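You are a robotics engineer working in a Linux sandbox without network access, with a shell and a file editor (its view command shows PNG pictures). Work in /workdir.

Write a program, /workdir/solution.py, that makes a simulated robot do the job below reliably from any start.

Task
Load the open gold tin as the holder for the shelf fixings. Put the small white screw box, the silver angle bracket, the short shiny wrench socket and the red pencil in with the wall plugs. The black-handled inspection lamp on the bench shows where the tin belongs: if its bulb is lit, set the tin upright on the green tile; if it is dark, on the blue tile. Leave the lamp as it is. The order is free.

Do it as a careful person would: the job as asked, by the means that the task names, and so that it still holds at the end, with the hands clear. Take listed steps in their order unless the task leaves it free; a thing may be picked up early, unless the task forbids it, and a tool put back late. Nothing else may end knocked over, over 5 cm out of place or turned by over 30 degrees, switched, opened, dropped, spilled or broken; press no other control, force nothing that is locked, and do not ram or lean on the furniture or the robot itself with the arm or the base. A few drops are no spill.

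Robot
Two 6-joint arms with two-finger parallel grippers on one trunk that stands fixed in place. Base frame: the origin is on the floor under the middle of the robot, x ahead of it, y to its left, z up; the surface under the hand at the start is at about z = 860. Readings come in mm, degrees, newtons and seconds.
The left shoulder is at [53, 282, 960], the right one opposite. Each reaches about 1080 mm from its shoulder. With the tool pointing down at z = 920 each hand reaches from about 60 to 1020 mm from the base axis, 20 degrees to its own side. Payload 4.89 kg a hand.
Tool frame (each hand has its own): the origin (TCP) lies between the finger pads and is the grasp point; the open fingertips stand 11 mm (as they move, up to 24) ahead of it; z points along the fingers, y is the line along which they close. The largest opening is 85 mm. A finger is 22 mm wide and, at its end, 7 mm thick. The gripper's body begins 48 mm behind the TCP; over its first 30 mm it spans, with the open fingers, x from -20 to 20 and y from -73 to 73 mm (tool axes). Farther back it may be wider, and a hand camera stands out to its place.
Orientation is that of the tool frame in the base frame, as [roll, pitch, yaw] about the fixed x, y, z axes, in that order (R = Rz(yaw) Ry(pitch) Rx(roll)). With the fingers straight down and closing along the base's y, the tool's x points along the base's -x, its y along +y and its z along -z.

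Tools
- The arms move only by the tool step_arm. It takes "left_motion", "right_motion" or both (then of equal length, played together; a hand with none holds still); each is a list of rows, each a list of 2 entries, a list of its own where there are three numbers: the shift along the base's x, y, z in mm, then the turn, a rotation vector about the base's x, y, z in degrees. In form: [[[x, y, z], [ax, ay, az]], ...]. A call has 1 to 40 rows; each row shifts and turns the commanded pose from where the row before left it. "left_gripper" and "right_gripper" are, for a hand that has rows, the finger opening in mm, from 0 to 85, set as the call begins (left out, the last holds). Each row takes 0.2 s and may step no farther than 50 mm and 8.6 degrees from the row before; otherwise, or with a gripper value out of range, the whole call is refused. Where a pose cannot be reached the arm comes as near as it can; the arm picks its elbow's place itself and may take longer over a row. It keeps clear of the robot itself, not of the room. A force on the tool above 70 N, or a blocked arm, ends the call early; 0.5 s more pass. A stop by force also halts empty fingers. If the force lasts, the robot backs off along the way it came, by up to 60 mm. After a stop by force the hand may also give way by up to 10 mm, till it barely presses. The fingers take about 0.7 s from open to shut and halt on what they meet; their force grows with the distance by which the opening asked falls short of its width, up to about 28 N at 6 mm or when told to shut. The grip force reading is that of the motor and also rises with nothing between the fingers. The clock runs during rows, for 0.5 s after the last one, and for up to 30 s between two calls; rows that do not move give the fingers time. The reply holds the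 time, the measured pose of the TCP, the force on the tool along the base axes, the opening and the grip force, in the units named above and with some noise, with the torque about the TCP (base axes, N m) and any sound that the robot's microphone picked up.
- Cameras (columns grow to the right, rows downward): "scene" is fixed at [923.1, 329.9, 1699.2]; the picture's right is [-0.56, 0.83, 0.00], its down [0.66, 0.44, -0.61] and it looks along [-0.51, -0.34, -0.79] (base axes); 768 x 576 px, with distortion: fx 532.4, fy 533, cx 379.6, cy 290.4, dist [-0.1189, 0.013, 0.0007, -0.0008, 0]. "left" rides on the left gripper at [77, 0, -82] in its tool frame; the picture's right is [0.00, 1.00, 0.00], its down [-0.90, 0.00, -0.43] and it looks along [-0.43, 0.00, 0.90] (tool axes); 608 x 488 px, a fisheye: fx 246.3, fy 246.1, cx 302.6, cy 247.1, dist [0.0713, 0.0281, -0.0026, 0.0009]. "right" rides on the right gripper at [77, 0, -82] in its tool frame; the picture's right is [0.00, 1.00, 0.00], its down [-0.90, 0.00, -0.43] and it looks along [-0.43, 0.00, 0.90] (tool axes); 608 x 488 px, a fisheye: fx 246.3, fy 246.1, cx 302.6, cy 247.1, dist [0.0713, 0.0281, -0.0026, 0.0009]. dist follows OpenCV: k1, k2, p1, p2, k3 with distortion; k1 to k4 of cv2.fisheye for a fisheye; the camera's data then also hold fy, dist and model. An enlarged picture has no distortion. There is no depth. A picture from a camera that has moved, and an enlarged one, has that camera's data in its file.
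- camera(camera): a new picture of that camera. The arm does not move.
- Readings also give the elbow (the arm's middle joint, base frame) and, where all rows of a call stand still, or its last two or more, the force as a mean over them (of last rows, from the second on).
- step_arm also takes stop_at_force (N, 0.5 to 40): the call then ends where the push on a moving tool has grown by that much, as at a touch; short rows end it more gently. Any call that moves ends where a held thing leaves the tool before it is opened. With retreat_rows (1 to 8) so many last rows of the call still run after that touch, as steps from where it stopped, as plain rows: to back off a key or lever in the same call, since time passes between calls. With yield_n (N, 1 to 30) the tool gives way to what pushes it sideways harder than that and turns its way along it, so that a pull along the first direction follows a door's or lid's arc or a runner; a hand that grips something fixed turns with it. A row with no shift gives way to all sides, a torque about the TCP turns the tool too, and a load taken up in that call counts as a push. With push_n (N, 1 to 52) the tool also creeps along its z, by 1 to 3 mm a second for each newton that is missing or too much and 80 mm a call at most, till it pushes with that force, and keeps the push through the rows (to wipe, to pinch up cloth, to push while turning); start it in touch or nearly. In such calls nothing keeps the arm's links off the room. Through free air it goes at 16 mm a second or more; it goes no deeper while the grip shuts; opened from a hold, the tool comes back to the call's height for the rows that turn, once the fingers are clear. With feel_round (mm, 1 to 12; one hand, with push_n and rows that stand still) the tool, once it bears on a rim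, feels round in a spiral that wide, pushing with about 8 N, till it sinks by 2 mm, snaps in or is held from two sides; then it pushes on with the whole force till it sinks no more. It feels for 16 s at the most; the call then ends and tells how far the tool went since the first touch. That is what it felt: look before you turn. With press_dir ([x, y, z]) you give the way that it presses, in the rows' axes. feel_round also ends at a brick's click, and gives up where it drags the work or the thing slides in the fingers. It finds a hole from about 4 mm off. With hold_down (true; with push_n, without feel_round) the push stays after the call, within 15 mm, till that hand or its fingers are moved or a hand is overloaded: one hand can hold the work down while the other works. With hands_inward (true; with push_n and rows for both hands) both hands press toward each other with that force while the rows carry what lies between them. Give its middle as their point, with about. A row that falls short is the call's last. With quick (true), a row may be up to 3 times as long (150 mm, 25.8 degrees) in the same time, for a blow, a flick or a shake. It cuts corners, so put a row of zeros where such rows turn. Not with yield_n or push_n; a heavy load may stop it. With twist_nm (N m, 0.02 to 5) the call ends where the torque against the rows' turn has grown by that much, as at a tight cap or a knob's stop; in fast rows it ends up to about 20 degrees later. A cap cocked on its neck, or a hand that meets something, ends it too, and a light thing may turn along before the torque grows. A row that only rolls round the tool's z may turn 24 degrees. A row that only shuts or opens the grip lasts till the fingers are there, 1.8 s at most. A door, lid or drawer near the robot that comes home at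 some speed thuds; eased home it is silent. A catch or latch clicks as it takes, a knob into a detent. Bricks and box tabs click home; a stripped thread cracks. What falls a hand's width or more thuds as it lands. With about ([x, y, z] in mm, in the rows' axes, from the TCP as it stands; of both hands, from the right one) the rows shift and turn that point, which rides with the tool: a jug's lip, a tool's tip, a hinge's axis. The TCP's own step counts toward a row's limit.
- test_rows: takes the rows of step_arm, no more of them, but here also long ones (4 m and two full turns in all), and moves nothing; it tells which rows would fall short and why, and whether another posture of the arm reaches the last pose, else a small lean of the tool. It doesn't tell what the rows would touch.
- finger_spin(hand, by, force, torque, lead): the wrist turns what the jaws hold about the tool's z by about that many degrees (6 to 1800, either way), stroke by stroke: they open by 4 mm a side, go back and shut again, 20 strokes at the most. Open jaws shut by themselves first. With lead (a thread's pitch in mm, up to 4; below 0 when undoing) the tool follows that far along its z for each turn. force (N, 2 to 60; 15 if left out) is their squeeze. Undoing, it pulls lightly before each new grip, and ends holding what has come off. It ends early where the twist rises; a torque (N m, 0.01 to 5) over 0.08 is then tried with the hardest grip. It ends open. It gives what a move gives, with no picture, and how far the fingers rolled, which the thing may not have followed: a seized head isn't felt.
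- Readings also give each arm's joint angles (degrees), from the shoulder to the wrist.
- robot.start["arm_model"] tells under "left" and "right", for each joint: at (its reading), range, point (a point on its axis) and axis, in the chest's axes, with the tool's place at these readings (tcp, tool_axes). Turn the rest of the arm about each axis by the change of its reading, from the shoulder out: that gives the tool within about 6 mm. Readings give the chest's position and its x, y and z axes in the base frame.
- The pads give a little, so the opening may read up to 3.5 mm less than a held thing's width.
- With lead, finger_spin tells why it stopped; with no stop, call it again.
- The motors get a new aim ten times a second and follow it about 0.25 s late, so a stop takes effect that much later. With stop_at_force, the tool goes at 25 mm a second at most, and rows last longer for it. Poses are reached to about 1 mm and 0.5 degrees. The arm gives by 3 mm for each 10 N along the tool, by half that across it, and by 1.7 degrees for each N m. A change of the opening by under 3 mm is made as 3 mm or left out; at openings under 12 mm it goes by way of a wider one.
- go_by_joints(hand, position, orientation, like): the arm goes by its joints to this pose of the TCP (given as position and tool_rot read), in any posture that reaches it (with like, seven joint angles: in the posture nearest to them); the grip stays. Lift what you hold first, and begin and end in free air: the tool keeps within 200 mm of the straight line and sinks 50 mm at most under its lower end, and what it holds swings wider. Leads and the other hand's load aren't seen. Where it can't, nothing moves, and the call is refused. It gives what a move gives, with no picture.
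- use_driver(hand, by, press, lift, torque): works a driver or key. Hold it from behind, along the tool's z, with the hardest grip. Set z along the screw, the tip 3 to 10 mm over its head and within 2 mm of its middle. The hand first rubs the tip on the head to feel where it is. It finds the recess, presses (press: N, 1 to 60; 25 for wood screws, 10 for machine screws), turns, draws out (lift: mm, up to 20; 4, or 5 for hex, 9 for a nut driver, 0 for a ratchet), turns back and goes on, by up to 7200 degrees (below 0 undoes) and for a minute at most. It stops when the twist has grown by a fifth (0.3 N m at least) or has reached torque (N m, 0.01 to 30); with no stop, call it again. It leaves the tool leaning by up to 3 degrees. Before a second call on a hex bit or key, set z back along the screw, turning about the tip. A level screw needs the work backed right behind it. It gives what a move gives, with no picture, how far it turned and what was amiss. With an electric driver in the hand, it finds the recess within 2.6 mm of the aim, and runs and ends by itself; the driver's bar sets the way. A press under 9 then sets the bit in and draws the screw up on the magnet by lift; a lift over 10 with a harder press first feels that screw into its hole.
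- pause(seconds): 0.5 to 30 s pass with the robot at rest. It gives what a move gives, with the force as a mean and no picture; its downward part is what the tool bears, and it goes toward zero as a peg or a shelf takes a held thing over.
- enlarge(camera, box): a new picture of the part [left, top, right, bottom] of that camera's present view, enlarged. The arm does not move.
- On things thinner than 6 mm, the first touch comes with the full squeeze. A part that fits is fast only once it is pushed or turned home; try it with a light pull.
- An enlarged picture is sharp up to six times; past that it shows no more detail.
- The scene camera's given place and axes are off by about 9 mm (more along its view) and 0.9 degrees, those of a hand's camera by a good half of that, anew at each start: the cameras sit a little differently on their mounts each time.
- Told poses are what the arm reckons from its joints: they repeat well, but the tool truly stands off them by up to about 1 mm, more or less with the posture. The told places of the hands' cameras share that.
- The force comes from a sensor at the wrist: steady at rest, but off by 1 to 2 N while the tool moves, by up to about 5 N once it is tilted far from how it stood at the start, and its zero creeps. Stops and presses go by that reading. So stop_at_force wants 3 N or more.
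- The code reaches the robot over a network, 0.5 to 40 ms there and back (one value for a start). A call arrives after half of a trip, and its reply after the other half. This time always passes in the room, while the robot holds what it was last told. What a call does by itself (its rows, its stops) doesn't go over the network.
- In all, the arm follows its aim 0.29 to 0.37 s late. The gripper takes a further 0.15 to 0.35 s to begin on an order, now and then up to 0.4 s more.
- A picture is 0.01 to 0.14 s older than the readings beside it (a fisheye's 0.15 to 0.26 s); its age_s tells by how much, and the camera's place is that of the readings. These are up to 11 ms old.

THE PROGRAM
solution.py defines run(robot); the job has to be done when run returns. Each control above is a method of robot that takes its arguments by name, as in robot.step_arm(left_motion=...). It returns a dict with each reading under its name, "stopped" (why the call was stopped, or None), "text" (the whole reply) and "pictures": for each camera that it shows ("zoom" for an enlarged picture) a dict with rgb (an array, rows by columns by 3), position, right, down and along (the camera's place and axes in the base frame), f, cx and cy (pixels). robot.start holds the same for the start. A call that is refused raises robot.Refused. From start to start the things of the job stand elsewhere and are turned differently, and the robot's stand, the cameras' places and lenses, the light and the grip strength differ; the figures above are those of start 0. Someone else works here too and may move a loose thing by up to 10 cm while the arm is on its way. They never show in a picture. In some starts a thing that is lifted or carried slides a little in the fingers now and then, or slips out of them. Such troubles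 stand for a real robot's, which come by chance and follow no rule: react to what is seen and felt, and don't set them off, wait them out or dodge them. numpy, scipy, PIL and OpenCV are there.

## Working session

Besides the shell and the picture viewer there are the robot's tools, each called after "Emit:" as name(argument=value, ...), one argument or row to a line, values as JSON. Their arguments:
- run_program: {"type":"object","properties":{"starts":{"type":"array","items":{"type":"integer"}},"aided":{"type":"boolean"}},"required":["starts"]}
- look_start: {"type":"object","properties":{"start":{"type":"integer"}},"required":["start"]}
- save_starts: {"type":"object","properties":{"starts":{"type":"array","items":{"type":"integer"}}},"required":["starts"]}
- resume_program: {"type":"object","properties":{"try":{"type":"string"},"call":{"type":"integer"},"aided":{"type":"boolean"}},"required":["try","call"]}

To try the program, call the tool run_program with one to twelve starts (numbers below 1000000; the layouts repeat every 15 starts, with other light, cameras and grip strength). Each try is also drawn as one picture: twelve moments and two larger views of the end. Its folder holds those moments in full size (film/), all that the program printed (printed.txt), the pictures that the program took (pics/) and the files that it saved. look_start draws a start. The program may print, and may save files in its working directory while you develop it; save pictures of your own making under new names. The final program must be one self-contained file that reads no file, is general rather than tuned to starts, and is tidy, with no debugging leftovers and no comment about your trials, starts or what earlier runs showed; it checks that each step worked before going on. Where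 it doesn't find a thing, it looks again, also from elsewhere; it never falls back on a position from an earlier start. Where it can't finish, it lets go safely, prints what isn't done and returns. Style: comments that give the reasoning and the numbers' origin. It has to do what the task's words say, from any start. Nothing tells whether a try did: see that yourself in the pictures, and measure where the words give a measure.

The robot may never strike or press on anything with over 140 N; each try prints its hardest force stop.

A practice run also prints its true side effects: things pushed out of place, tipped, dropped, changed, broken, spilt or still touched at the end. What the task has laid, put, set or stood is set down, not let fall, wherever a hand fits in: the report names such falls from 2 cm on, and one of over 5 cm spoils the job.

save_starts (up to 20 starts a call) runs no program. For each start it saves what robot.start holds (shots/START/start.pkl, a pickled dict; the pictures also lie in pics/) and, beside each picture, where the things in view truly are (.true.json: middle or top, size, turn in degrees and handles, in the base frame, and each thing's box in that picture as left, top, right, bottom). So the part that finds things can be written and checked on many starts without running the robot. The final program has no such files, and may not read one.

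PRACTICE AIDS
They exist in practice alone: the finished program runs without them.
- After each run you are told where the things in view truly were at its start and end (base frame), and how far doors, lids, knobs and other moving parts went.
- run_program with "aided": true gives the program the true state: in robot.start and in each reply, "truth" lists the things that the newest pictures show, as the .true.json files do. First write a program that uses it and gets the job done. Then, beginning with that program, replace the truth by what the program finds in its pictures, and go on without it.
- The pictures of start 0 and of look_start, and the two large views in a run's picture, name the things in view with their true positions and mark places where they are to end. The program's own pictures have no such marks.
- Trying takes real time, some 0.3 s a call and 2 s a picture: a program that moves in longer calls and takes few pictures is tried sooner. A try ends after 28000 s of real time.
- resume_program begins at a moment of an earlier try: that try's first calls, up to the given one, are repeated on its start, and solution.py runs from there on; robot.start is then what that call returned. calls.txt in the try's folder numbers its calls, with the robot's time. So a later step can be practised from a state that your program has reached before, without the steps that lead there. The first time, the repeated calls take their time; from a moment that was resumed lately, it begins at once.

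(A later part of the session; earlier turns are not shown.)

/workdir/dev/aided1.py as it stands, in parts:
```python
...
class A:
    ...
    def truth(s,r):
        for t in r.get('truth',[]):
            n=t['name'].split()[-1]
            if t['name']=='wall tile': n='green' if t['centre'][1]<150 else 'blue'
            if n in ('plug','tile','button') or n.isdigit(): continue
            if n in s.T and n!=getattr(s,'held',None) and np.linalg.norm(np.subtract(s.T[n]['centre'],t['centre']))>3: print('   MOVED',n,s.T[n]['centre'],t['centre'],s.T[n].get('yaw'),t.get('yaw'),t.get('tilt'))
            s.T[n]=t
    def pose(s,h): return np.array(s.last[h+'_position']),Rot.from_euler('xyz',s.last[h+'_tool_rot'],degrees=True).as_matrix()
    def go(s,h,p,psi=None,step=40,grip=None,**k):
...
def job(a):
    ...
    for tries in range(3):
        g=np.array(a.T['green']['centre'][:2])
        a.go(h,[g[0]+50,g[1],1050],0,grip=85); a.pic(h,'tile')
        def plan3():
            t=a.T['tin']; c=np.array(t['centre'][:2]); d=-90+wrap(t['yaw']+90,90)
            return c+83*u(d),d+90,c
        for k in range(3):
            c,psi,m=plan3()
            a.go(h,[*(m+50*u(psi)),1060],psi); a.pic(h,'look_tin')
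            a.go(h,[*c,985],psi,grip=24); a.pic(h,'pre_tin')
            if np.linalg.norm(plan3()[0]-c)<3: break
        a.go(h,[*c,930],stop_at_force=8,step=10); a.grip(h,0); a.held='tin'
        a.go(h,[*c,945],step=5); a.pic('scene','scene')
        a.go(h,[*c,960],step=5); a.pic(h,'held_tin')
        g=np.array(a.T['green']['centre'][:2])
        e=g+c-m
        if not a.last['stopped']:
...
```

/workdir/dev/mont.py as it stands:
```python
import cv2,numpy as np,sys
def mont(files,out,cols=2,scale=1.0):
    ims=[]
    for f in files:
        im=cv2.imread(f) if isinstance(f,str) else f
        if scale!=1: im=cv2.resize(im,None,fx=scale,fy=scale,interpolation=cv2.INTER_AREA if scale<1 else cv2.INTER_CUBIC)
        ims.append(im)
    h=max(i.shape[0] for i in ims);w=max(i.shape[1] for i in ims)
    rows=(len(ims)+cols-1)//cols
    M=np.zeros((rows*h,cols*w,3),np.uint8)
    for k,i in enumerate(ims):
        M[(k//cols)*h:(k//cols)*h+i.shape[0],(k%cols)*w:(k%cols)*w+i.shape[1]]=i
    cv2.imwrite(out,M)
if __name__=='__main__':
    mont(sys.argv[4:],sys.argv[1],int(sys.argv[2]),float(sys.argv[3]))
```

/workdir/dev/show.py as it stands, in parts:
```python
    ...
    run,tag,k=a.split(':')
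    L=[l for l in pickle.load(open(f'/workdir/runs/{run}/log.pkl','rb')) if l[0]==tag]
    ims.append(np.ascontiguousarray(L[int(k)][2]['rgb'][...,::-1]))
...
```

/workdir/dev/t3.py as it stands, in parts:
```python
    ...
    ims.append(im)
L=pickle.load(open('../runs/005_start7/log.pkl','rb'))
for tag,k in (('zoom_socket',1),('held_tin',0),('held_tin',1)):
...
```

View /workdir/dev/m0.png

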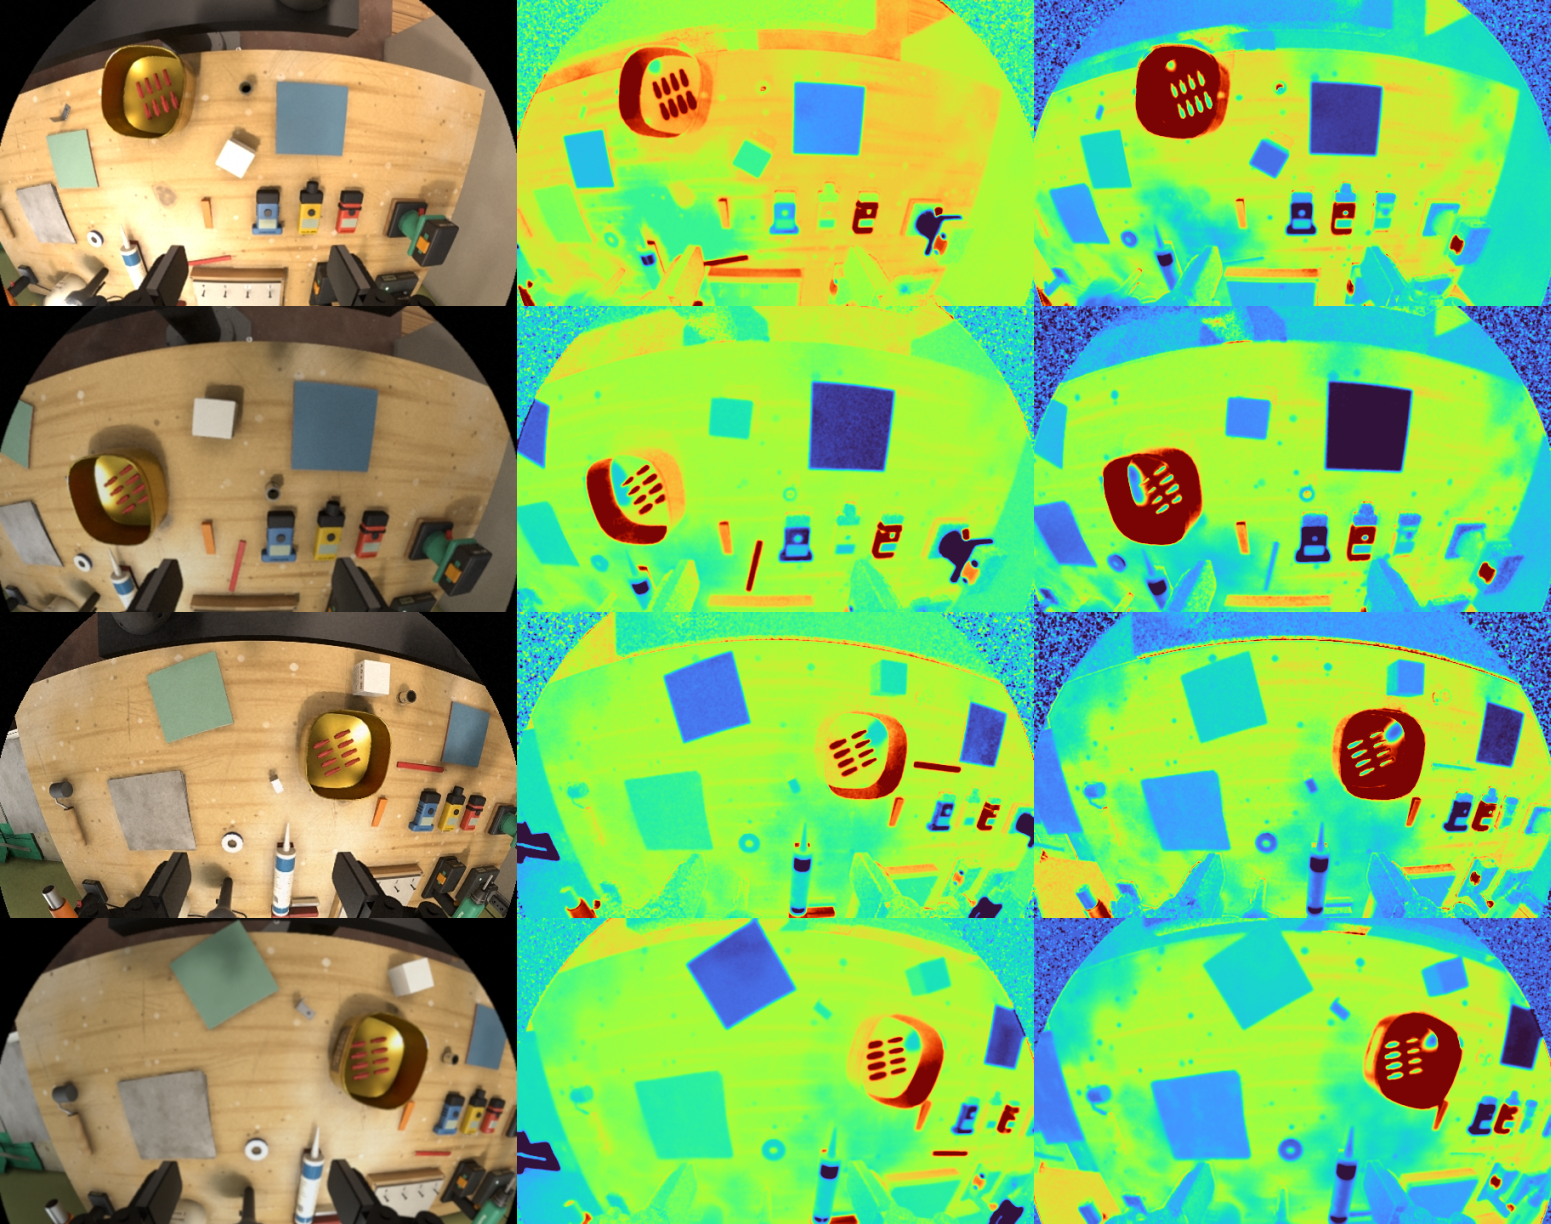

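```bash
cd /workdir/dev; df -h /workdir | tail -1; du -sh ../runs/005_start4; cat > see.py <<'E'
import itertools
from dataclasses import dataclass, replace

import cv2
import numpy as np
from scipy.optimize import least_squares
from scipy.spatial.transform import Rotation

BENCH = 860.0


def unit(degrees):
    return np.exp(1j * np.radians(degrees))


def bearing(xy):
    return np.degrees(np.angle(xy))


def wrap(degrees, period=360):
    return (degrees + period / 2) % period - period / 2


def ramp(value, zero, one):
    return np.clip((value - zero) / (one - zero), 0, 1)


def blur(image, sigma):
    return cv2.GaussianBlur(image, (0, 0), sigma)


def flat(points):
    return points[..., 0] + 1j * points[..., 1]


def spatial(xy, z):
    return np.stack(np.broadcast_arrays(np.real(xy), np.imag(xy), z), -1)


def lattice(span, step):
    line = np.arange(-(span // step), span // step + 1) * step
    return (line[:, None] + 1j * line).ravel()


class Camera:
    def __init__(self, picture, mount):
        self.picture = picture
        told = Rotation.from_matrix(np.column_stack([picture[k] for k in ("right", "down", "along")]))
        self.axes = (told * Rotation.from_rotvec(mount[3:], degrees=True)).as_matrix()
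        self.place = np.asarray(picture["position"]) + told.apply(mount[:3])
        self.focal = np.array([picture["f"], picture.get("fy", picture["f"])])
        self.centre = np.array([picture["cx"], picture["cy"]])
        self.dist = np.asarray(picture["dist"]) if picture.get("model") == "fisheye" else None

    def project(self, points):
        local = (points - self.place) @ self.axes
        if self.dist is None:
            scale = 1 / np.maximum(local[..., 2], 1e-3)
        else:
            radius = np.hypot(local[..., 0], local[..., 1]) + 1e-9
            angle = np.arctan2(radius, local[..., 2])
            scale = angle * np.polyval([*self.dist[::-1], 1], angle ** 2) / radius
        return local[..., :2] * scale[..., None] * self.focal + self.centre

    def on_bench(self, pixels):
        rays = (np.asarray(pixels, float) - self.centre) / self.focal
        if self.dist is not None:
            rays = cv2.fisheye.undistortPoints(rays[:, None], np.eye(3), self.dist)[:, 0]
        rays = np.column_stack([rays, np.ones(len(rays))]) @ self.axes.T
        return flat(self.place) + flat(rays) * (BENCH - self.place[2]) / np.minimum(rays[:, 2], -0.1)

    def sample(self, points):
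        rgb = self.picture["rgb"]
        pixels = self.project(points).astype(np.float32)
        seen = ((pixels > 2) & (pixels < np.array(rgb.shape[1::-1]) - 3)).all(-1)
        if self.dist is not None:
            seen &= np.linalg.norm(pixels - self.centre, axis=-1) < 0.48 * rgb.shape[1]
        return cv2.remap(rgb, pixels, None, cv2.INTER_LINEAR, borderMode=cv2.BORDER_REPLICATE), seen


class Grid:
    def __init__(self, corners, cell):
        self.origin = corners.real.min() + 1j * corners.imag.min()
        self.cell = cell
        self.size = (int(np.ptp(corners.real) / cell) + 2, int(np.ptp(corners.imag) / cell) + 2)

    def places(self):
        rows, columns = np.indices(self.size)
        return self.origin + self.cell * (rows + 1j * columns)

    def index(self, xy):
        cells = (xy - self.origin) / self.cell + (0.5 + 0.5j)
        return (np.clip(cells.real, 0, self.size[0] - 1).astype(int),
                np.clip(cells.imag, 0, self.size[1] - 1).astype(int))

    def cover(self, outlines, margin=0):
        mask = np.zeros(self.size, np.uint8)
        for xy in outlines:
            cells = (xy - self.origin) / self.cell
            hull = cv2.convexHull(np.column_stack([cells.imag, cells.real]).round().astype(np.int32))
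            cv2.fillConvexPoly(mask, hull, 1)
            cv2.polylines(mask, [hull], True, 1, 1 + int(2 * margin / self.cell))
        return mask > 0


class View(Grid):
    def __init__(self, camera, hand_blocks):
        self.camera = camera
        self.foot = flat(camera.place)
        self.height = camera.place[2] - BENCH
        rows, columns = camera.picture["rgb"].shape[:2]
        if camera.dist is None:
            corners = camera.on_bench([[0, 0], [columns, 0], [0, rows], [columns, rows]])
            cell = max(np.ptp(corners.real), np.ptp(corners.imag)) / 700
        else:
            corners = self.foot + 1.5 * self.height * np.array([-1 - 1j, 1 + 1j])
            cell = self.height / camera.focal[0]
        super().__init__(corners, cell)
        self.rgb, self.seen = camera.sample(spatial(self.places(), BENCH))
        self.seen[[0, -1]] = self.seen[:, [0, -1]] = False
        self.seen &= ~self.shadow(hand_blocks, 3 * cell)
        self.maps = {}

    def cast(self, xy, height):
        return self.foot + (xy - self.foot) * self.height / np.maximum(self.height - height, 5)

    def shadow(self, blocks, margin):
        return self.cover([self.cast(flat(b), b[:, 2] - BENCH) for b in blocks], margin)

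    def tones(self):
        red, green, blue = cv2.split(np.log(blur(self.rgb.astype(np.float32), 0.7) + 6))
        return (red + green + blue) / 3, red - green, green - blue

    def colour(self, name):
        if name not in self.maps:
            light, warm, yellow = self.tones()
            wood = (self.seen & (warm > 0) & (warm < 0.36) & (yellow > 0.2) & (yellow < 0.55)).astype(np.float32)

            def around(tone):
                small = [cv2.resize(m, None, fx=1 / 8, fy=1 / 8, interpolation=cv2.INTER_AREA) for m in (tone * wood, wood)]
                total, weight = (blur(m, 3 / self.cell) + 0.02 * m.mean() + 1e-9 for m in small)
                return cv2.resize(total / weight, self.size[::-1])

            plain = ramp(warm, -0.08, -0.03) * ramp(warm, 0.45, 0.35)
            grey = ramp(around(yellow) - yellow, 0.05, 0.15) * plain
            darker = around(light) - light
            gold = ramp(yellow, 0.55, 0.75)
            colours = dict(
                gold=gold,
                red=ramp(warm - yellow, 0.1, 0.4) * ramp(warm, 0.35, 0.55),
                green=ramp(warm, 0.05, -0.03) * ramp(yellow, 0.02, 0.1),
                blue=ramp(warm, 0.02, -0.08) * ramp(yellow, 0.1, 0.02),
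                white=grey * ramp(darker, 0.35, 0.1),
                steel=np.maximum(grey, ramp(darker, 0.3, 0.7) * plain * ramp(yellow, 0.8, 0.6)))
            self.maps.update({k: (255 * m).astype(np.uint8) for k, m in colours.items()})
        return self.maps[name]

    def edges(self, slack):
        sigma = 2 ** (max(round(2 * np.log2(0.5 * slack / self.cell)), -1) / 2)
        if sigma not in self.maps:
            doubled = power = 0
            for tone, weight in zip(self.tones(), (1, 1.5, 1.5)):
                along_x, along_y = np.gradient(weight * tone)
                doubled = doubled + (along_x + 1j * along_y) ** 2
                power = power + along_x ** 2 + along_y ** 2
            self.maps[sigma] = ((blur(doubled.real, sigma) + 1j * blur(doubled.imag, sigma))
                                / (blur(power, sigma) + 0.025 ** 2 / max(sigma, 1)))
        return self.maps[sigma]


def rectangle(length, width):
    return np.array([1 + 1j, -1 + 1j, -1 - 1j, 1 - 1j]).real * length / 2 + 1j * np.array([1, 1, -1, -1]) * width / 2


def prism(outline, bottom, top, spacing, crease=0.5):
    """rows: place, tangent, normal left, normal right, (crease weight, length, 0)"""
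    up = np.array([0, 0, 1.0])
    rows = []
    sides = np.roll(outline, -1) - outline
    normals = spatial(-1j * sides / abs(sides), 0)
    for i, (corner, side) in enumerate(zip(outline, sides)):
        for start, end, left, right, weight in (
                (spatial(corner, top), spatial(corner + side, top), up, normals[i], crease),
                (spatial(corner, bottom), spatial(corner + side, bottom), normals[i], -up, crease),
                (spatial(corner, bottom), spatial(corner, top), normals[i - 1], normals[i], crease * (len(outline) == 4))):
            count = max(1, round(np.linalg.norm(end - start) / spacing))
            piece = (end - start) / count
            rows += [[start + (k + 0.5) * piece, piece, left, right, [weight] * 3] for k in range(count)]
    return np.array(rows), np.concatenate([spatial(outline, bottom), spatial(outline, top)])


class Shape:
    def __init__(self, name, colour, prisms, mark, period, slack, tip=(0, 0, 0)):
        self.name, self.colour, self.period, self.slack = name, colour, period, slack
        turn = Rotation.from_euler("xyz", tip, degrees=True).as_matrix().T
        corners = np.concatenate([p[1] for p in prisms]) @ turn
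        shift = -(corners.min(0) + corners.max(0)) / 2
        shift[2] = -corners[:, 2].min()
        self.size = np.ptp(corners, axis=0)
        self.radius = abs(flat(corners + shift)).max()
        self.blocks = [p[1] @ turn + shift for p in prisms]
        self.mark = np.array(mark) @ turn + shift
        rows = np.concatenate([p[0] for p in prisms])
        self.crease = rows[:, 4, 0]
        self.points, self.pieces, self.left, self.right = (rows[:, k] @ turn for k in range(4))
        self.points += shift


def tin_outline(half):
    ray = unit(np.arange(0, 360, 7.5))
    return half * ray / (abs(ray.real) ** 3.2 + abs(ray.imag) ** 3.2) ** (1 / 3.2)


def make_shapes():
    circle = unit(np.arange(0, 360, 22.5))
    box = [prism(rectangle(55, 60), 0, 52, 9)]
    bore = prism(9.5 * circle, 0, 36, 36, 1)
    bore = bore[0][bore[0][:, 1, 2] == 0], bore[1]
    ends = np.where(bore[0][:, 0, 2] > 18, 1, -1)
    bore[0][:, 2] = bore[0][:, 3] = spatial(0j, ends)
    socket = [prism(13 * circle, 0, 36, 9, 0.7), bore]
    bracket = [prism(rectangle(37.5, 18) + 21.25, 0, 2.5, 6, 0), prism(rectangle(2.5, 18) + 1.25, 0, 40, 6, 0)]
    bracket = [(rows[np.hypot(rows[:, 0, 0], rows[:, 0, 2]) > 4], corners) for rows, corners in bracket]
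    pencil = [prism(rectangle(132, 14), 0, 7, 7, 0)]
    tile = [prism(rectangle(150, 150), 6.5, 7, 10, 0)]
    return {
        "tin": [Shape("upright", "gold", [prism(tin_outline(84), 0, 78, 26, 0.7)], (0, 0, 70), 90, 7)],
        "box": [Shape("upright", "white", box, (0, 0, 45), 180, 4)],
        "socket": [Shape("upright", "steel", socket, (0, 0, 36), 1, 2), Shape("lying", "steel", socket, (0, 0, 18), 180, 3, (0, 90, 0))],
        "bracket": [Shape("upright", "steel", bracket, (20, 0, 2), 360, 2.5), Shape("lying", "steel", bracket, (2, 0, 2), 360, 2.5, (-90, 0, 0)),
                    Shape("tent", "steel", bracket, (2, 0, 2), 180, 2.5, (0, 135, 0))],
        "pencil": [Shape("flat", "red", pencil, (0, 0, 7), 180, 4)],
        "green": [Shape("flat", "green", [prism(rectangle(150, 150), 0, 7, 10, 0)], (0, 0, 7), 90, 7)],
        "blue": [Shape("flat", "blue", [prism(rectangle(150, 150), 0, 7, 10, 0)], (0, 0, 7), 90, 7)]}


SHAPES = make_shapes()


@dataclass
class Pose:
    shape: Shape
    xy: complex
    yaw: float
    lift: float = 0.0
    score: float = 0.0

    def blocks(self):
        return [spatial(self.xy + unit(self.yaw) * flat(b), BENCH + self.lift + b[:, 2]) for b in self.shape.blocks]


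def match(shape, views, xy, yaw, lift, slack, parts=False):
    xy, yaw, lift = np.broadcast_arrays(xy, yaw, lift)
    total, weights = np.zeros((2, len(xy))), np.full(len(xy), 1e-12)
    for view in views:
        near = np.flatnonzero(abs(xy - view.foot) < 1.3 * view.height)
        if not len(near):
            continue
        turn = unit(yaw[near, None])
        away = (xy[near, None] - view.foot) / turn + flat(shape.points)
        depth = np.maximum(view.height - lift[near, None] - shape.points[:, 2], 5)
        left, right = (n[:, 2] * depth > n[:, 0] * away.real + n[:, 1] * away.imag for n in (shape.left, shape.right))
        pose, point = np.nonzero((left != right) | (left & (shape.crease > 0)))
        turn, depth = turn[pose, 0], depth[pose, point]
        away = away[pose, point] * turn / depth
        side = left[pose, point].astype(int) - right[pose, point]
        place = view.foot + away * view.height
        piece = turn * flat(shape.pieces)[point] + away * shape.pieces[point, 2]
        length = abs(piece) + 1e-9
        along = piece / length
        cell = view.index(place)
        seen = view.seen[cell]
        edge = -(view.edges(slack)[cell] * along.conj() ** 2).real
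        inward = 1j * side * along * max(slack, 1.5 * view.cell)
        colour = view.colour(shape.colour)
        step = (colour[view.index(place + inward)].astype(int) - colour[view.index(place - inward)]) / 255
        shown = None
        for k, (value, weight) in enumerate(((edge, length * np.where(side, 1, shape.crease[point])), (step, length * abs(side)))):
            whole, visible, agreed = (np.bincount(pose, w, len(near)) for w in (weight, weight * seen, weight * seen * value))
            if shown is None:
                shown = (visible / whole) ** 2 / (view.cell * (1 + (abs(xy[near] - view.foot) / view.height) ** 2))
                weights[near] += shown
            total[k, near] += shown * agreed / np.maximum(visible, 0.6 * whole)
    return total / weights if parts else total.mean(0) / weights


def refine(pose, views, slack, free_height=False):
    moves = np.array(list(itertools.product((0, -1, 1), (0, -1, 1), (0, -1, 1), (0, -1, 1) if free_height else (0,))))
    while True:
        for step in (slack / 2, slack / 4):
            for _ in range(6):
                xy = pose.xy + step * flat(moves)
                yaw = pose.yaw + moves[:, 2] * np.degrees(step / min(pose.shape.radius, 50))
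                lift = pose.lift + moves[:, 3] * step
                scores = match(pose.shape, views, xy, yaw, lift, slack)
                best = scores.argmax()
                pose = Pose(pose.shape, xy[best], yaw[best], lift[best], scores[best])
                if best == 0:
                    break
        if slack <= 1.5:
            return pose
        slack = max(slack / 2, 1.5)


def search(shapes, views, centre, span, keep=4):
    found = []
    for shape in shapes:
        spots = centre + lattice(span, 1.5 * shape.slack)
        spots = spots[(spots.real > 180) & (spots.real < 900)]

        def share(places):
            total = count = 1e-9
            for view in views:
                cell = view.index(view.cast(places, shape.mark[2]))
                seen = view.seen[cell] & (abs(places - view.foot) < 1.3 * view.height)
                total, count = total + seen * (view.colour(shape.colour)[cell] / 255), count + seen
            return total / np.maximum(count, 1)

        spots = spots[share(spots) > 0.25]
        if not len(spots):
            continue
        alone = share(spots) - share(spots[:, None] + (1.2 * shape.radius + 8) * unit(np.arange(0, 360, 20))).mean(1) * 2
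        spots = spots[np.argsort(-alone)[:600]]
        count = int(np.ceil(shape.period / np.degrees(2 * shape.slack / shape.radius)))
        tries = []
        for yaw in np.arange(count) * shape.period / count:
            xy = spots - unit(yaw) * flat(shape.mark)
            scores = match(shape, views, xy, yaw, 0, shape.slack)
            tries += [Pose(shape, xy[i], yaw, 0, scores[i]) for i in np.argsort(-scores)[:30]]
        for _ in range(keep):
            if tries:
                best = max(tries, key=lambda p: p.score)
                tries = [p for p in tries if abs(p.xy - best.xy) > 15 or abs(wrap(p.yaw - best.yaw, shape.period)) > 50]
                found.append(refine(best, views, shape.slack))
    return sorted(found, key=lambda p: -p.score)


def tip_length(opening):
    return min(24.0, 11 + np.sqrt(57 ** 2 - (opening / 2 - 5) ** 2) - 43)


def hand_blocks(opening):
    """convex blocks; x ahead (away from camera), y closing, z up from TCP"""
    tip, pad = -tip_length(opening), opening / 2
    sections = [(tip, 11, pad, pad + 7), (tip + 6, 11, pad, pad + 14), (tip + 40, 11, pad, pad + 14),
                (tip + 47, 14, pad, pad + 33), (48, 19, 0, max(54, pad + 33)), (78, 20, 0, 73)]
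    blocks = []
    for side in (1, -1):
        for pair in zip(sections, sections[1:]):
            blocks.append(np.array([[x, side * y, z] for z, half, *ys in pair for x in (-half, half) for y in ys]))
    return blocks
E
cat > data.py <<'E'
import pickle,numpy as np,cv2,os,importlib,sys
import see
from see import *
def mkview(l,mount):
    tag,c,p,T,st=l
    R=Rotation.from_euler('xyz',st[c+'_tool_rot'],degrees=True).as_matrix()@np.diag([-1,1,-1])
    return View(Camera(p,mount),[b@R.T+st[c+'_position'] for b in hand_blocks(st[c+'_width'])])
def truths(T):
    o={}
    for t in T:
        n=t['name'].split()[-1]
        if t['name']=='wall tile': n='green' if t['centre'][1]<150 else 'blue'
        o[n]=t
    return o
def bench_matches(first, second, reach):
    grid = Grid((first.foot + second.foot) / 2 + 280 * np.array([-1 - 1j, 1 + 1j]), 1.4)
    places = grid.places()
    grain, wood = [], True
    for view in (first, second):
        rgb, _ = view.camera.sample(spatial(places, BENCH))
        red, green, blue = cv2.split(np.log(blur(rgb.astype(np.float32), 1) + 6))
        grain.append(green + blue - blur(green + blue, 5))
        wood = wood & view.seen[view.index(places)] & (abs(red - green - 0.18) < 0.2) & (abs(green - blue - 0.37) < 0.2) & (green > 4.3)
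    half = 10
    border = half + reach
    usable = cv2.erode(wood.astype(np.uint8), np.ones((2 * half + 5,) * 2, np.uint8))
    usable[:border] = usable[-border - 1:] = usable[:, :border] = usable[:, -border - 1:] = 0
    marks = cv2.goodFeaturesToTrack(grain[0], 100, 0.005, 12, mask=usable, blockSize=7)
    pairs = []
    for j, i in [] if marks is None else marks[:, 0].astype(int):
        likeness = cv2.matchTemplate(grain[1][i - border:i + border + 1, j - border:j + border + 1],
                                     grain[0][i - half:i + half + 1, j - half:j + half + 1], cv2.TM_CCOEFF_NORMED)
        _, peak, _, (column, row) = cv2.minMaxLoc(likeness)
        if peak > 0.75 and 0 < row < 2 * reach and 0 < column < 2 * reach:
            fine = [(a - c) / (2 * (a + c - 2 * b) - 1e-9) for a, b, c in (likeness[row - 1:row + 2, column], likeness[row, column - 1:column + 2])]
            pairs.append([places[i, j], places[i, j] + grid.cell * complex(row + fine[0] - reach, column + fine[1] - reach)])
    pairs = np.array(pairs, complex).reshape(-1, 2)
    return [view.camera.project(spatial(pairs[:, k], BENCH)) for k, view in enumerate((first, second))]
def calibrate(ls):
    mount=np.zeros(6)
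    for reach in (18,4):
        views=[mkview(l,mount) for l in ls]
        M=[(a.camera.picture,b.camera.picture,*bench_matches(a,b,reach)) for a,b in itertools.combinations(views,2)]
        M=[m for m in M if len(m[2])]
        def res(x):
            e=np.concatenate([Camera(a,x).on_bench(p)-Camera(b,x).on_bench(q) for a,b,p,q in M])
            return np.concatenate([e.real,e.imag,np.repeat(x/[5,5,5,.5,.5,.5]*0.2,25)])
        r=least_squares(res,mount,loss='soft_l1',f_scale=0.5); mount=r.x
    return mount,len(r.fun)//2-75,np.median(abs(r.fun[:-150]))
def load(run):
    L=[l for l in pickle.load(open(f'/workdir/runs/{run}/log.pkl','rb')) if l[1]!='scene']
    f=f'/workdir/runs/{run}/mount.pkl'
    if not os.path.exists(f):
        m={}
        for c in ('left','right'):
            m[c],n,e=calibrate([l for l in L if l[1]==c and l[0] in('start','survey')]); print(run,c,m[c].round(2),n,e.round(2))
        pickle.dump(m,open(f,'wb'))
    return L,pickle.load(open(f,'rb'))
RUNS=['004_start0','004_start1','005_start2','004_start3','005_start4','005_start5','005_start7','005_start8','005_start9']
def draw(v,poses,c,span,out=300):
    im=v.rgb.copy(); im[~v.seen]//=2
    k=out/(2*span); o=c-span*(1+1j)
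    A=np.array([[k*v.cell,0,k*(v.origin-o).imag],[0,k*v.cell,k*(v.origin-o).real]])
    im=np.ascontiguousarray(cv2.warpAffine(im,A,(out,out))[...,::-1])
    for p,col in zip(poses,((255,0,0),(255,0,255),(0,255,0),(255,255,0),(0,0,255),(0,255,255),(255,255,255))):
        for b in p.blocks():
            q=(v.cast(flat(b),b[:,2]-BENCH)-o)*k
            cv2.polylines(im,[cv2.convexHull(np.c_[q.imag,q.real].round().astype(np.int32))],True,col,1)
    return im
E
cat > t5.py <<'E'
from data import *
import time
for run in RUNS[int(sys.argv[1])::2]:
    L,M=load(run); S=[l for l in L if l[0]=='survey']; T=truths(S[-1][3])
    t0=time.time(); V=[mkview(l,M[l[1]]) for l in S]; out=[]
    for n in SHAPES:
        F=search(SHAPES[n],V,540,600)
        if n not in T: continue
        c=complex(*T[n]['centre'][:2]); good=[p for p in F if abs(p.xy-c)<25]; bad=[p for p in F if abs(p.xy-c)>60]
        g=good[0] if good else None
        out.append('%s %s|%s'%(n[:3], '%.2f e%.1f y%.0f%s'%(g.score,abs(g.xy-c),wrap(g.yaw-T[n]['yaw'],g.shape.period),'' if g.shape is SHAPES[n][0] else g.shape.name) if g else 'MISS','%.2f'%bad[0].score if bad else ''))
    print(run[4:],' '.join(out),'%.0fs'%(time.time()-t0))
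E
export OMP_NUM_THREADS=1 OPENBLAS_NUM_THREADS=1; python3 t5.py 0 > a.txt 2>&1 & python3 t5.py 1 > b.txt 2>&1; wait; cat a.txt b.txt
```

```text
/dev/vda        252G  2.3G   79G   3% /
88M	../runs/005_start4
004_start0 left [ 3.36 -3.04 -8.74 -0.17  0.38 -0.59] 857 0.25
004_start0 right [ 1.24  0.74  4.32 -0.29  0.16  0.3 ] 847 0.61
start0 tin 0.59 e2.7 y-0| box 0.71 e0.5 y0| soc 0.60 e1.6 y-0|0.64 bra 0.59 e1.6 y-1|0.66 pen 0.84 e6.0 y0| gre 0.94 e0.6 y0| blu 0.71 e3.8 y0| 5s
005_start2 left [ 1.99  3.04 -3.52  0.31  0.5   0.14] 687 0.35
005_start2 right [ 0.12 -3.36 -9.    0.03  0.03 -0.56] 983 0.42
start2 tin 0.60 e1.7 y1| box 0.77 e2.1 y0|0.33 soc 0.58 e2.8 y-0|0.56 bra 0.52 e0.8 y0|0.65 pen 0.83 e9.5 y-0| gre 0.98 e2.3 y0| blu 0.66 e0.5 y0| 6s
005_start4 left [ 2.39  0.11  0.67 -0.44  0.19  0.27] 722 0.34
005_start4 right [-0.9   0.14 -4.73 -0.06  0.01 -0.2 ] 960 0.21
start4 tin 0.66 e1.3 y0| box 0.85 e1.5 y-1| soc 0.69 e1.1 y-0|0.67 bra 0.68 e1.1 y0|0.63 pen 0.74 e7.4 y-1| gre 0.77 e0.8 y-0| blu 0.68 e6.3 y0| 6s
005_start7 left [-0.13  1.96 -4.36  0.08  0.12  0.15] 805 0.27
005_start7 right [-1.84  2.12 14.26 -0.07  0.02 -0.4 ] 947 0.31
start7 tin 0.70 e2.2 y1| box 0.86 e0.6 y0|0.35 soc 0.64 e1.1 y-0|0.60 bra 0.65 e0.3 y0|0.70 pen 0.67 e8.1 y0| gre 0.85 e0.5 y-0| blu 0.72 e2.3 y0| 6s
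005_start9 left [-7.45  2.5  -0.32  0.15  0.08 -0.11] 705 0.42
005_start9 right [ 1.56  4.28  1.46 -0.55  0.59  0.11] 942 0.27
start9 tin 0.67 e0.9 y1| box 0.81 e2.1 y1|0.34 soc 0.60 e3.0 y0|0.60 bra 0.68 e1.5 y1|0.63 pen 0.85 e4.7 y1| gre 0.98 e1.2 y-0| blu 0.77 e4.2 y0| 6s
004_start1 left [ 3.8   2.35  9.11  0.16 -0.36 -0.31] 705 0.37
004_start1 right [-5.5  -2.36 -4.81  0.22  0.04  0.01] 987 0.33
start1 tin 0.68 e1.5 y-1| box 0.83 e0.4 y-0|0.31 soc 0.66 e1.5 y0|0.71 bra 0.85 e1.3 y-0|0.65 pen 0.75 e7.5 y-0| gre 0.83 e2.0 y1| blu 0.76 e0.4 y0| 5s
004_start3 left [ 2.37  4.12 -4.46 -0.21 -0.25 -0.34] 814 0.29
004_start3 right [  7.08  -4.69 -16.63  -0.26  -0.02  -0.31] 978 0.36
start3 tin 0.67 e0.7 y-0| box 0.63 e2.5 y0|0.31 soc 0.67 e0.8 y0|0.71 bra MISS|0.67 pen 0.69 e7.3 y0| gre 0.96 e1.0 y-0| blu 0.75 e4.1 y0| 5s
005_start5 left [ 0.28 -0.25 -3.34  0.42 -0.19 -0.04] 871 0.28
005_start5 right [ 3.02  3.52 -2.03 -0.28 -0.1   0.67] 941 0.39
start5 tin 0.62 e1.2 y0| box 0.71 e0.5 y-0|0.34 soc 0.65 e0.0 y-0|0.59 bra 0.79 e0.5 y-1|0.64 pen 0.83 e7.5 y1| gre 0.86 e1.6 y0| blu 0.72 e4.1 y0| 5s
005_start8 left [-4.63  1.91 -4.61 -0.18  0.36  0.28] 878 0.31
005_start8 right [ 2.52 -1.77  1.96 -0.37  0.25 -0.17] 911 0.3
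start8 tin 0.60 e2.1 y-2| box 0.93 e0.7 y0|0.30 soc 0.64 e1.2 y-0|0.65 bra 0.75 e1.3 y-2|0.71 pen 0.64 e7.5 y1| gre 0.82 e0.7 y0| blu 0.74 e2.1 y0|0.30 5s
```

```bash
cd /workdir/dev; cat > t6.py <<'E'
from data import *
from mont import mont
ims=[]
for run in ('004_start3','005_start2'):
    L,M=load(run); S=[l for l in L if l[0]=='survey']; T=truths(S[-1][3])
    V=[mkview(l,M[l[1]]) for l in S]
    for n in ('socket','bracket'):
        F=search(SHAPES[n],V,540,600)[:6]+search(SHAPES[n],V,complex(*T[n]['centre'][:2]),20)[:1]
        for p in F:
            v=min([v for v in V if v.seen[v.index(p.xy)]] or V,key=lambda v:abs(v.foot-p.xy))
            im=draw(v,[p],p.xy,60,220); pa=match(p.shape,V,np.array([p.xy]),p.yaw,0,1.5,True)[:,0]
            cv2.putText(im,'%s %.2f %.2f'%(p.shape.name,*pa),(2,14),0,0.5,(0,0,255),1); cv2.putText(im,'%d %d'%(p.xy.real,p.xy.imag),(2,30),0,0.5,(0,0,255),1); ims.append(im)
mont(ims,'m0.png',7)
E
python3 t6.py
```

```text
(no output)
```

View /workdir/dev/m0.png

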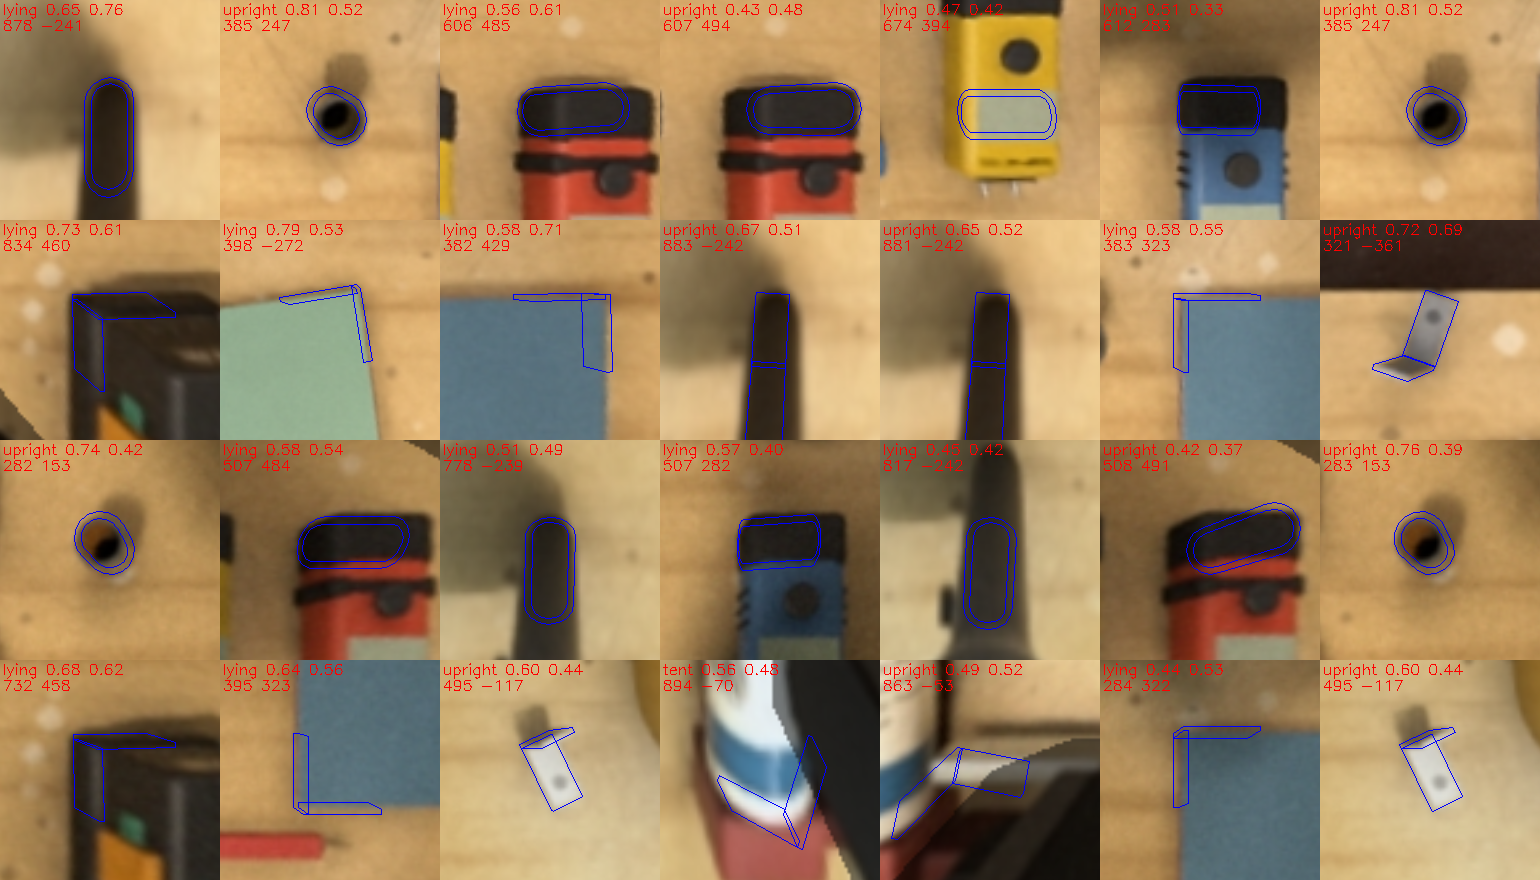

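```bash
cd /workdir/dev; python3 - <<'E'
s=open('see.py').read()
s=s.replace("import itertools\n","import copy\nimport itertools\n")
s=s.replace("def __init__(self, camera, hand_blocks):\n        self.camera = camera\n","def __init__(self, camera, hand_blocks, front=0):\n        self.camera, self.front = camera, front\n")
s=s.replace('''    def tones(self):''','''    def without(self, poses):
        view = copy.copy(self)
        view.seen = self.seen & ~self.shadow([b for pose in poses for b in pose.blocks()], 3)
        return view

    def tones(self):''')
a=s.index("            plain = ramp(warm"); b=s.index("            self.maps.update(")
s=s[:a]+'''            over_bench = self.places().real > self.front + 2
            darker = around(light) - light
            green = ramp(warm, 0.03, -0.04) * ramp(yellow, 0.04, 0.1)
            blue = ramp(warm, -0.02, -0.1) * ramp(yellow, 0.1, 0.02)
            tile = np.maximum(green, blue)
            plain = ramp(warm, 0.45, 0.35) * (1 - cv2.dilate(tile, np.ones((5, 5))))
            grey = ramp(around(yellow) - yellow, 0.04, 0.13) * plain
            steel = np.maximum(grey, ramp(darker, 0.3, 0.7) * plain * ramp(yellow, 0.8, 0.6)) * over_bench
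            colours = dict(
                gold=ramp(yellow, 0.55, 0.75), green=green, blue=blue, steel=steel,
                red=ramp(warm - yellow, 0.1, 0.4) * ramp(warm, 0.35, 0.55) * over_bench,
                white=grey * ramp(darker, 0.35, 0.1),
                wood=wood * (light > np.median(light[wood > 0]) - 0.5),
                bare=np.maximum(wood * (1 - grey) * ramp(darker, 0.9, 0.6), tile))
'''+s[b:]
s=s.replace('[prism(rectangle(150, 150), 0, 7, 10, 0)]','tile')
s=s.replace("tile = [prism(rectangle(150, 150), 6.5, 7, 10, 0)]","tile = [(prism(rectangle(150, 150), 6.9, 7, 10, 0)[0], prism(rectangle(150, 150), 0, 7, 10)[1])]")
s=s.replace('''def search(shapes''','''def crowding(pose, views):
    shares, weights = [0], [1e-9]
    for view in views:
        if abs(pose.xy - view.foot) < 1.3 * view.height:
            rows, columns = np.nonzero(view.shadow(pose.blocks(), 12) & ~view.shadow(pose.blocks(), 4) & view.seen)
            on_bench = view.origin.real + rows * view.cell > view.front + 3
            if on_bench.any():
                shares.append(1 - view.colour("bare")[rows[on_bench], columns[on_bench]].mean() / 255)
                weights.append(on_bench.sum())
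    return np.average(shares, weights=weights)


def search(shapes''')
s=s.replace('''                found.append(refine(best, views, shape.slack))
''','''                found.append(refine(best, views, shape.slack))
                if shape.colour == "steel":
                    found[-1].score -= 0.7 * max(0, crowding(found[-1], views) - 0.1)
''')
s+='''

def bench_front(views):
    places = np.arange(100, 500, 2)[:, None] + 1j * np.arange(-400, 400, 10)
    wood = sum((v.colour("wood") * v.seen)[v.index(places)].sum(1) / 255 for v in views)
    seen = sum(v.seen[v.index(places)].sum(1) for v in views)
    return places[np.argmin(np.cumsum(wood / np.maximum(seen, 1) - 0.4)), 0].real
'''
open('see.py','w').write(s)
d=open('data.py').read()
d=d.replace("def mkview(l,mount):","def mkview(l,mount,front=0):").replace("hand_blocks(st[c+'_width'])])","hand_blocks(st[c+'_width'])],front)")
open('data.py','w').write(d)
E
cat > t5.py <<'E'
from data import *
import time
def rep(n,F,T):
    if n not in T: return ''
    c=complex(*T[n]['centre'][:2])
    if n=='pencil': c-=7.5*unit(T[n]['yaw'])
    good=[p for p in F if abs(p.xy-c)<25]; bad=[p for p in F if abs(p.xy-c)>60]
    g=good[0] if good else None
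    return '%s %s%s'%(n[:3], '%.2f e%.1f y%.0f%s'%(g.score,abs(g.xy-c),abs(wrap(g.yaw-T[n]['yaw'],g.shape.period)),'' if g.shape is SHAPES[n][0] else g.shape.name) if g else 'MISS','|%.2f'%bad[0].score if bad else '')
for run in RUNS[int(sys.argv[1])::2]:
    L,M=load(run); S=[l for l in L if l[0]=='survey']; T=truths(S[-1][3])
    t0=time.time(); V=[mkview(l,M[l[1]]) for l in S]; fr=bench_front(V); V=[mkview(l,M[l[1]],fr) for l in S]; out=[]
    for n in ('tin','box','socket','bracket','blue'):
        F=search(SHAPES[n],V,540,600); out.append(rep(n,F,T))
        if n in('tin','box'): V=[v.without(F[:1]) for v in V]
        if n=='tin': tin=F[0]
    print(run[4:],fr,' '.join(out[2:]),'%.0fs'%(time.time()-t0)); out=[];o2=[];done=set()
    for i,l in enumerate(L):
        T=truths(l[3]); n=l[0].split('_')[-1]
        if l[0].startswith('zoom') and (n!='pencil' or n not in done):
            done.add(n)
            V=[mkview(k,M[k[1]],fr).without([tin]) for k in L[i:i+2]]
            out.append(rep(n,search(SHAPES[n],V,complex(*T[n]['centre'][:2]),60),T))
        if l[0].startswith('over') and n!='tin' or l[0] in('look_tin','pre_tin'):
            o2.append(n[:3]+rep('tin',search(SHAPES['tin'],[mkview(l,M[l[1]],fr)],tin.xy,130,2),T)[3:])
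    print('   ',' '.join(out)); print('      T:',' '.join(o2))
E
export OMP_NUM_THREADS=1 OPENBLAS_NUM_THREADS=1; python3 t5.py 0 > a.txt 2>&1 & python3 t5.py 1 > b.txt 2>&1; wait; cat a.txt b.txt
```

```text
start0 298.0 soc 0.62 e1.1 y0|0.64 bra 0.58 e2.0 y1|0.62 blu 0.73 e3.1 y0 6s
    bra 0.95 e0.7 y1 pen 0.94 e0.3 y0 soc 0.72 e1.4 y0|0.26 box 0.95 e0.4 y1
      T: bra 0.21 e22.6 y42 pen 0.74 e1.8 y0|0.22 soc 0.53 e2.0 y7 box 0.64 e0.8 y0 tin 0.89 e0.1 y0 tin 0.65 e1.1 y1
start2 198.0 soc 0.60 e3.0 y0|0.48 bra 0.54 e0.5 y1|0.57 blu 0.78 e0.5 y0 6s
    bra 0.68 e1.9 y1 pen 0.93 e1.8 y0 soc 0.72 e2.3 y0 box 0.96 e1.2 y1
      T: bra 0.80 e0.7 y1 pen 0.79 e1.2 y1 soc 0.83 e0.6 y0 box 0.72 e0.7 y1 tin 0.82 e0.3 y0 tin 0.61 e1.8 y1
start4 298.0 soc 0.70 e1.1 y0|0.57 bra 0.69 e0.8 y1|0.53 blu 0.71 e3.2 y0 6s
    bra 0.96 e0.9 y0 pen 0.94 e0.1 y0 soc 0.75 e1.0 y0 box 0.94 e1.2 y0
      T: bra 0.72 e1.9 y0 soc 0.75 e0.8 y1 box MISS|0.17 tin 0.82 e1.3 y1 tin 0.66 e2.3 y0
start7 250.0 soc 0.66 e1.1 y0|0.49 bra 0.64 e0.3 y0|0.60 blu 0.71 e3.3 y1 5s
    bra 0.94 e1.6 y0 pen 0.93 e1.8 y0 soc 0.74 e0.6 y0 soc 0.54 e2.2 y81lying box 0.90 e0.4 y1
      T: bra 0.65 e6.4 y8 soc 0.55 e14.7 y11 box 0.69 e0.2 y1 tin 0.82 e0.9 y1 tin 0.63 e0.6 y2 tin MISS tin MISS
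start9 248.0 soc 0.63 e3.2 y0|0.60 bra 0.66 e1.5 y1|0.58 blu 0.78 e1.7 y0 6s
    bra 0.62 e1.0 y1 pen 0.93 e1.9 y0 soc 0.57 e2.0 y0|0.04 box 0.87 e2.2 y1
      T: bra 0.65 e8.5 y15 pen 0.86 e2.3 y0|0.21 soc 0.65 e2.8 y2 box 0.76 e2.3 y0 tin 0.90 e0.6 y1 tin 0.65 e1.0 y1
start1 298.0 soc 0.67 e1.5 y0|0.71 bra 0.83 e1.6 y1|0.57 blu 0.87 e1.5 y0 6s
    bra 0.73 e1.7 y0 pen 0.94 e0.4 y0 soc 0.79 e0.9 y0 box 0.95 e0.4 y0
      T: bra 0.77 e2.3 y1 pen 0.76 e0.4 y1 soc 0.80 e1.5 y0 box MISS|0.16 tin 0.86 e2.6 y0 tin 0.62 e2.4 y5
start3 298.0 soc 0.68 e0.5 y0|0.71 bra 0.73 e1.3 y1|0.62 blu 0.81 e1.6 y0 6s
    bra 0.94 e0.9 y1 pen 0.94 e1.6 y0 soc 0.78 e2.1 y0|0.15 box 0.90 e1.8 y1 box 0.95 e1.7 y0
      T: bra 0.85 e0.4 y1 pen MISS|0.20 soc 0.77 e0.9 y0 box 0.90 e0.4 y2 box MISS|0.17 tin 0.89 e0.5 y0 tin 0.64 e1.6 y2
start5 250.0 soc 0.66 e0.0 y0|0.59 bra 0.79 e0.5 y1|0.62 blu 0.75 e0.8 y0 5s
    bra 0.68 e1.1 y0 pen 0.94 e2.4 y0 soc 0.83 e1.0 y0 box 0.67 e2.2 y0 box 0.94 e1.8 y0
      T: bra 0.62 e1.7 y1 pen 0.79 e2.2 y1|0.17 soc 0.81 e1.0 y3 box MISS|0.08 tin 0.60 e2.5 y1 tin 0.53 e0.9 y1
start8 298.0 soc 0.65 e1.2 y0|0.65 bra 0.68 e1.3 y2|0.67 blu 0.83 e1.2 y0 5s
    bra 0.68 e0.3 y1|0.06 pen 0.93 e1.1 y0 soc 0.81 e0.9 y0 box 0.97 e1.1 y0
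      T: bra 0.22 e22.8 y13|0.38 pen 0.82 e1.3 y0 soc 0.69 e1.8 y1 box 0.75 e1.2 y0 tin 0.81 e2.1 y1 tin 0.41 e11.0 y28
```

```bash
cd /workdir/dev; cat > t7.py <<'E'
from data import *
from mont import mont
ims=[]
def side(cam,c):
    d=c-flat(cam.place); d/=abs(d)
    P=spatial(c+1j*d*np.arange(-75,75,0.5)[None,:],np.arange(1140,850,-0.5)[:,None])
    im=np.ascontiguousarray(cam.sample(P)[0][...,::-1])
    for z in range(860,1140,20):
        for x in range(-60,61,20): cv2.circle(im,(150+2*x,(1140-z)*2),1,(0,0,255) if z%100==60 else (255,0,0),-1)
    return im
L=pickle.load(open('../runs/003_start0/log.pkl','rb'))
P={tag:list(r['pictures'].values())[0] for tag,c,r,st in L}
M=load('004_start0')[1]
for t in ('lamp','lampz'): ims.append(side(Camera(P[t],M['right']),870-240j))
for run in RUNS[1:]:
    L,M=load(run)
    for l in L:
        if l[0]=='lamp' and len(ims)<5: ims.append(side(Camera(l[2],M['right']),complex(*truths(l[3])['lamp']['centre'][:2])))
mont(ims,'m0.png',5)
E
python3 t7.py
```

```text
(no output)
```

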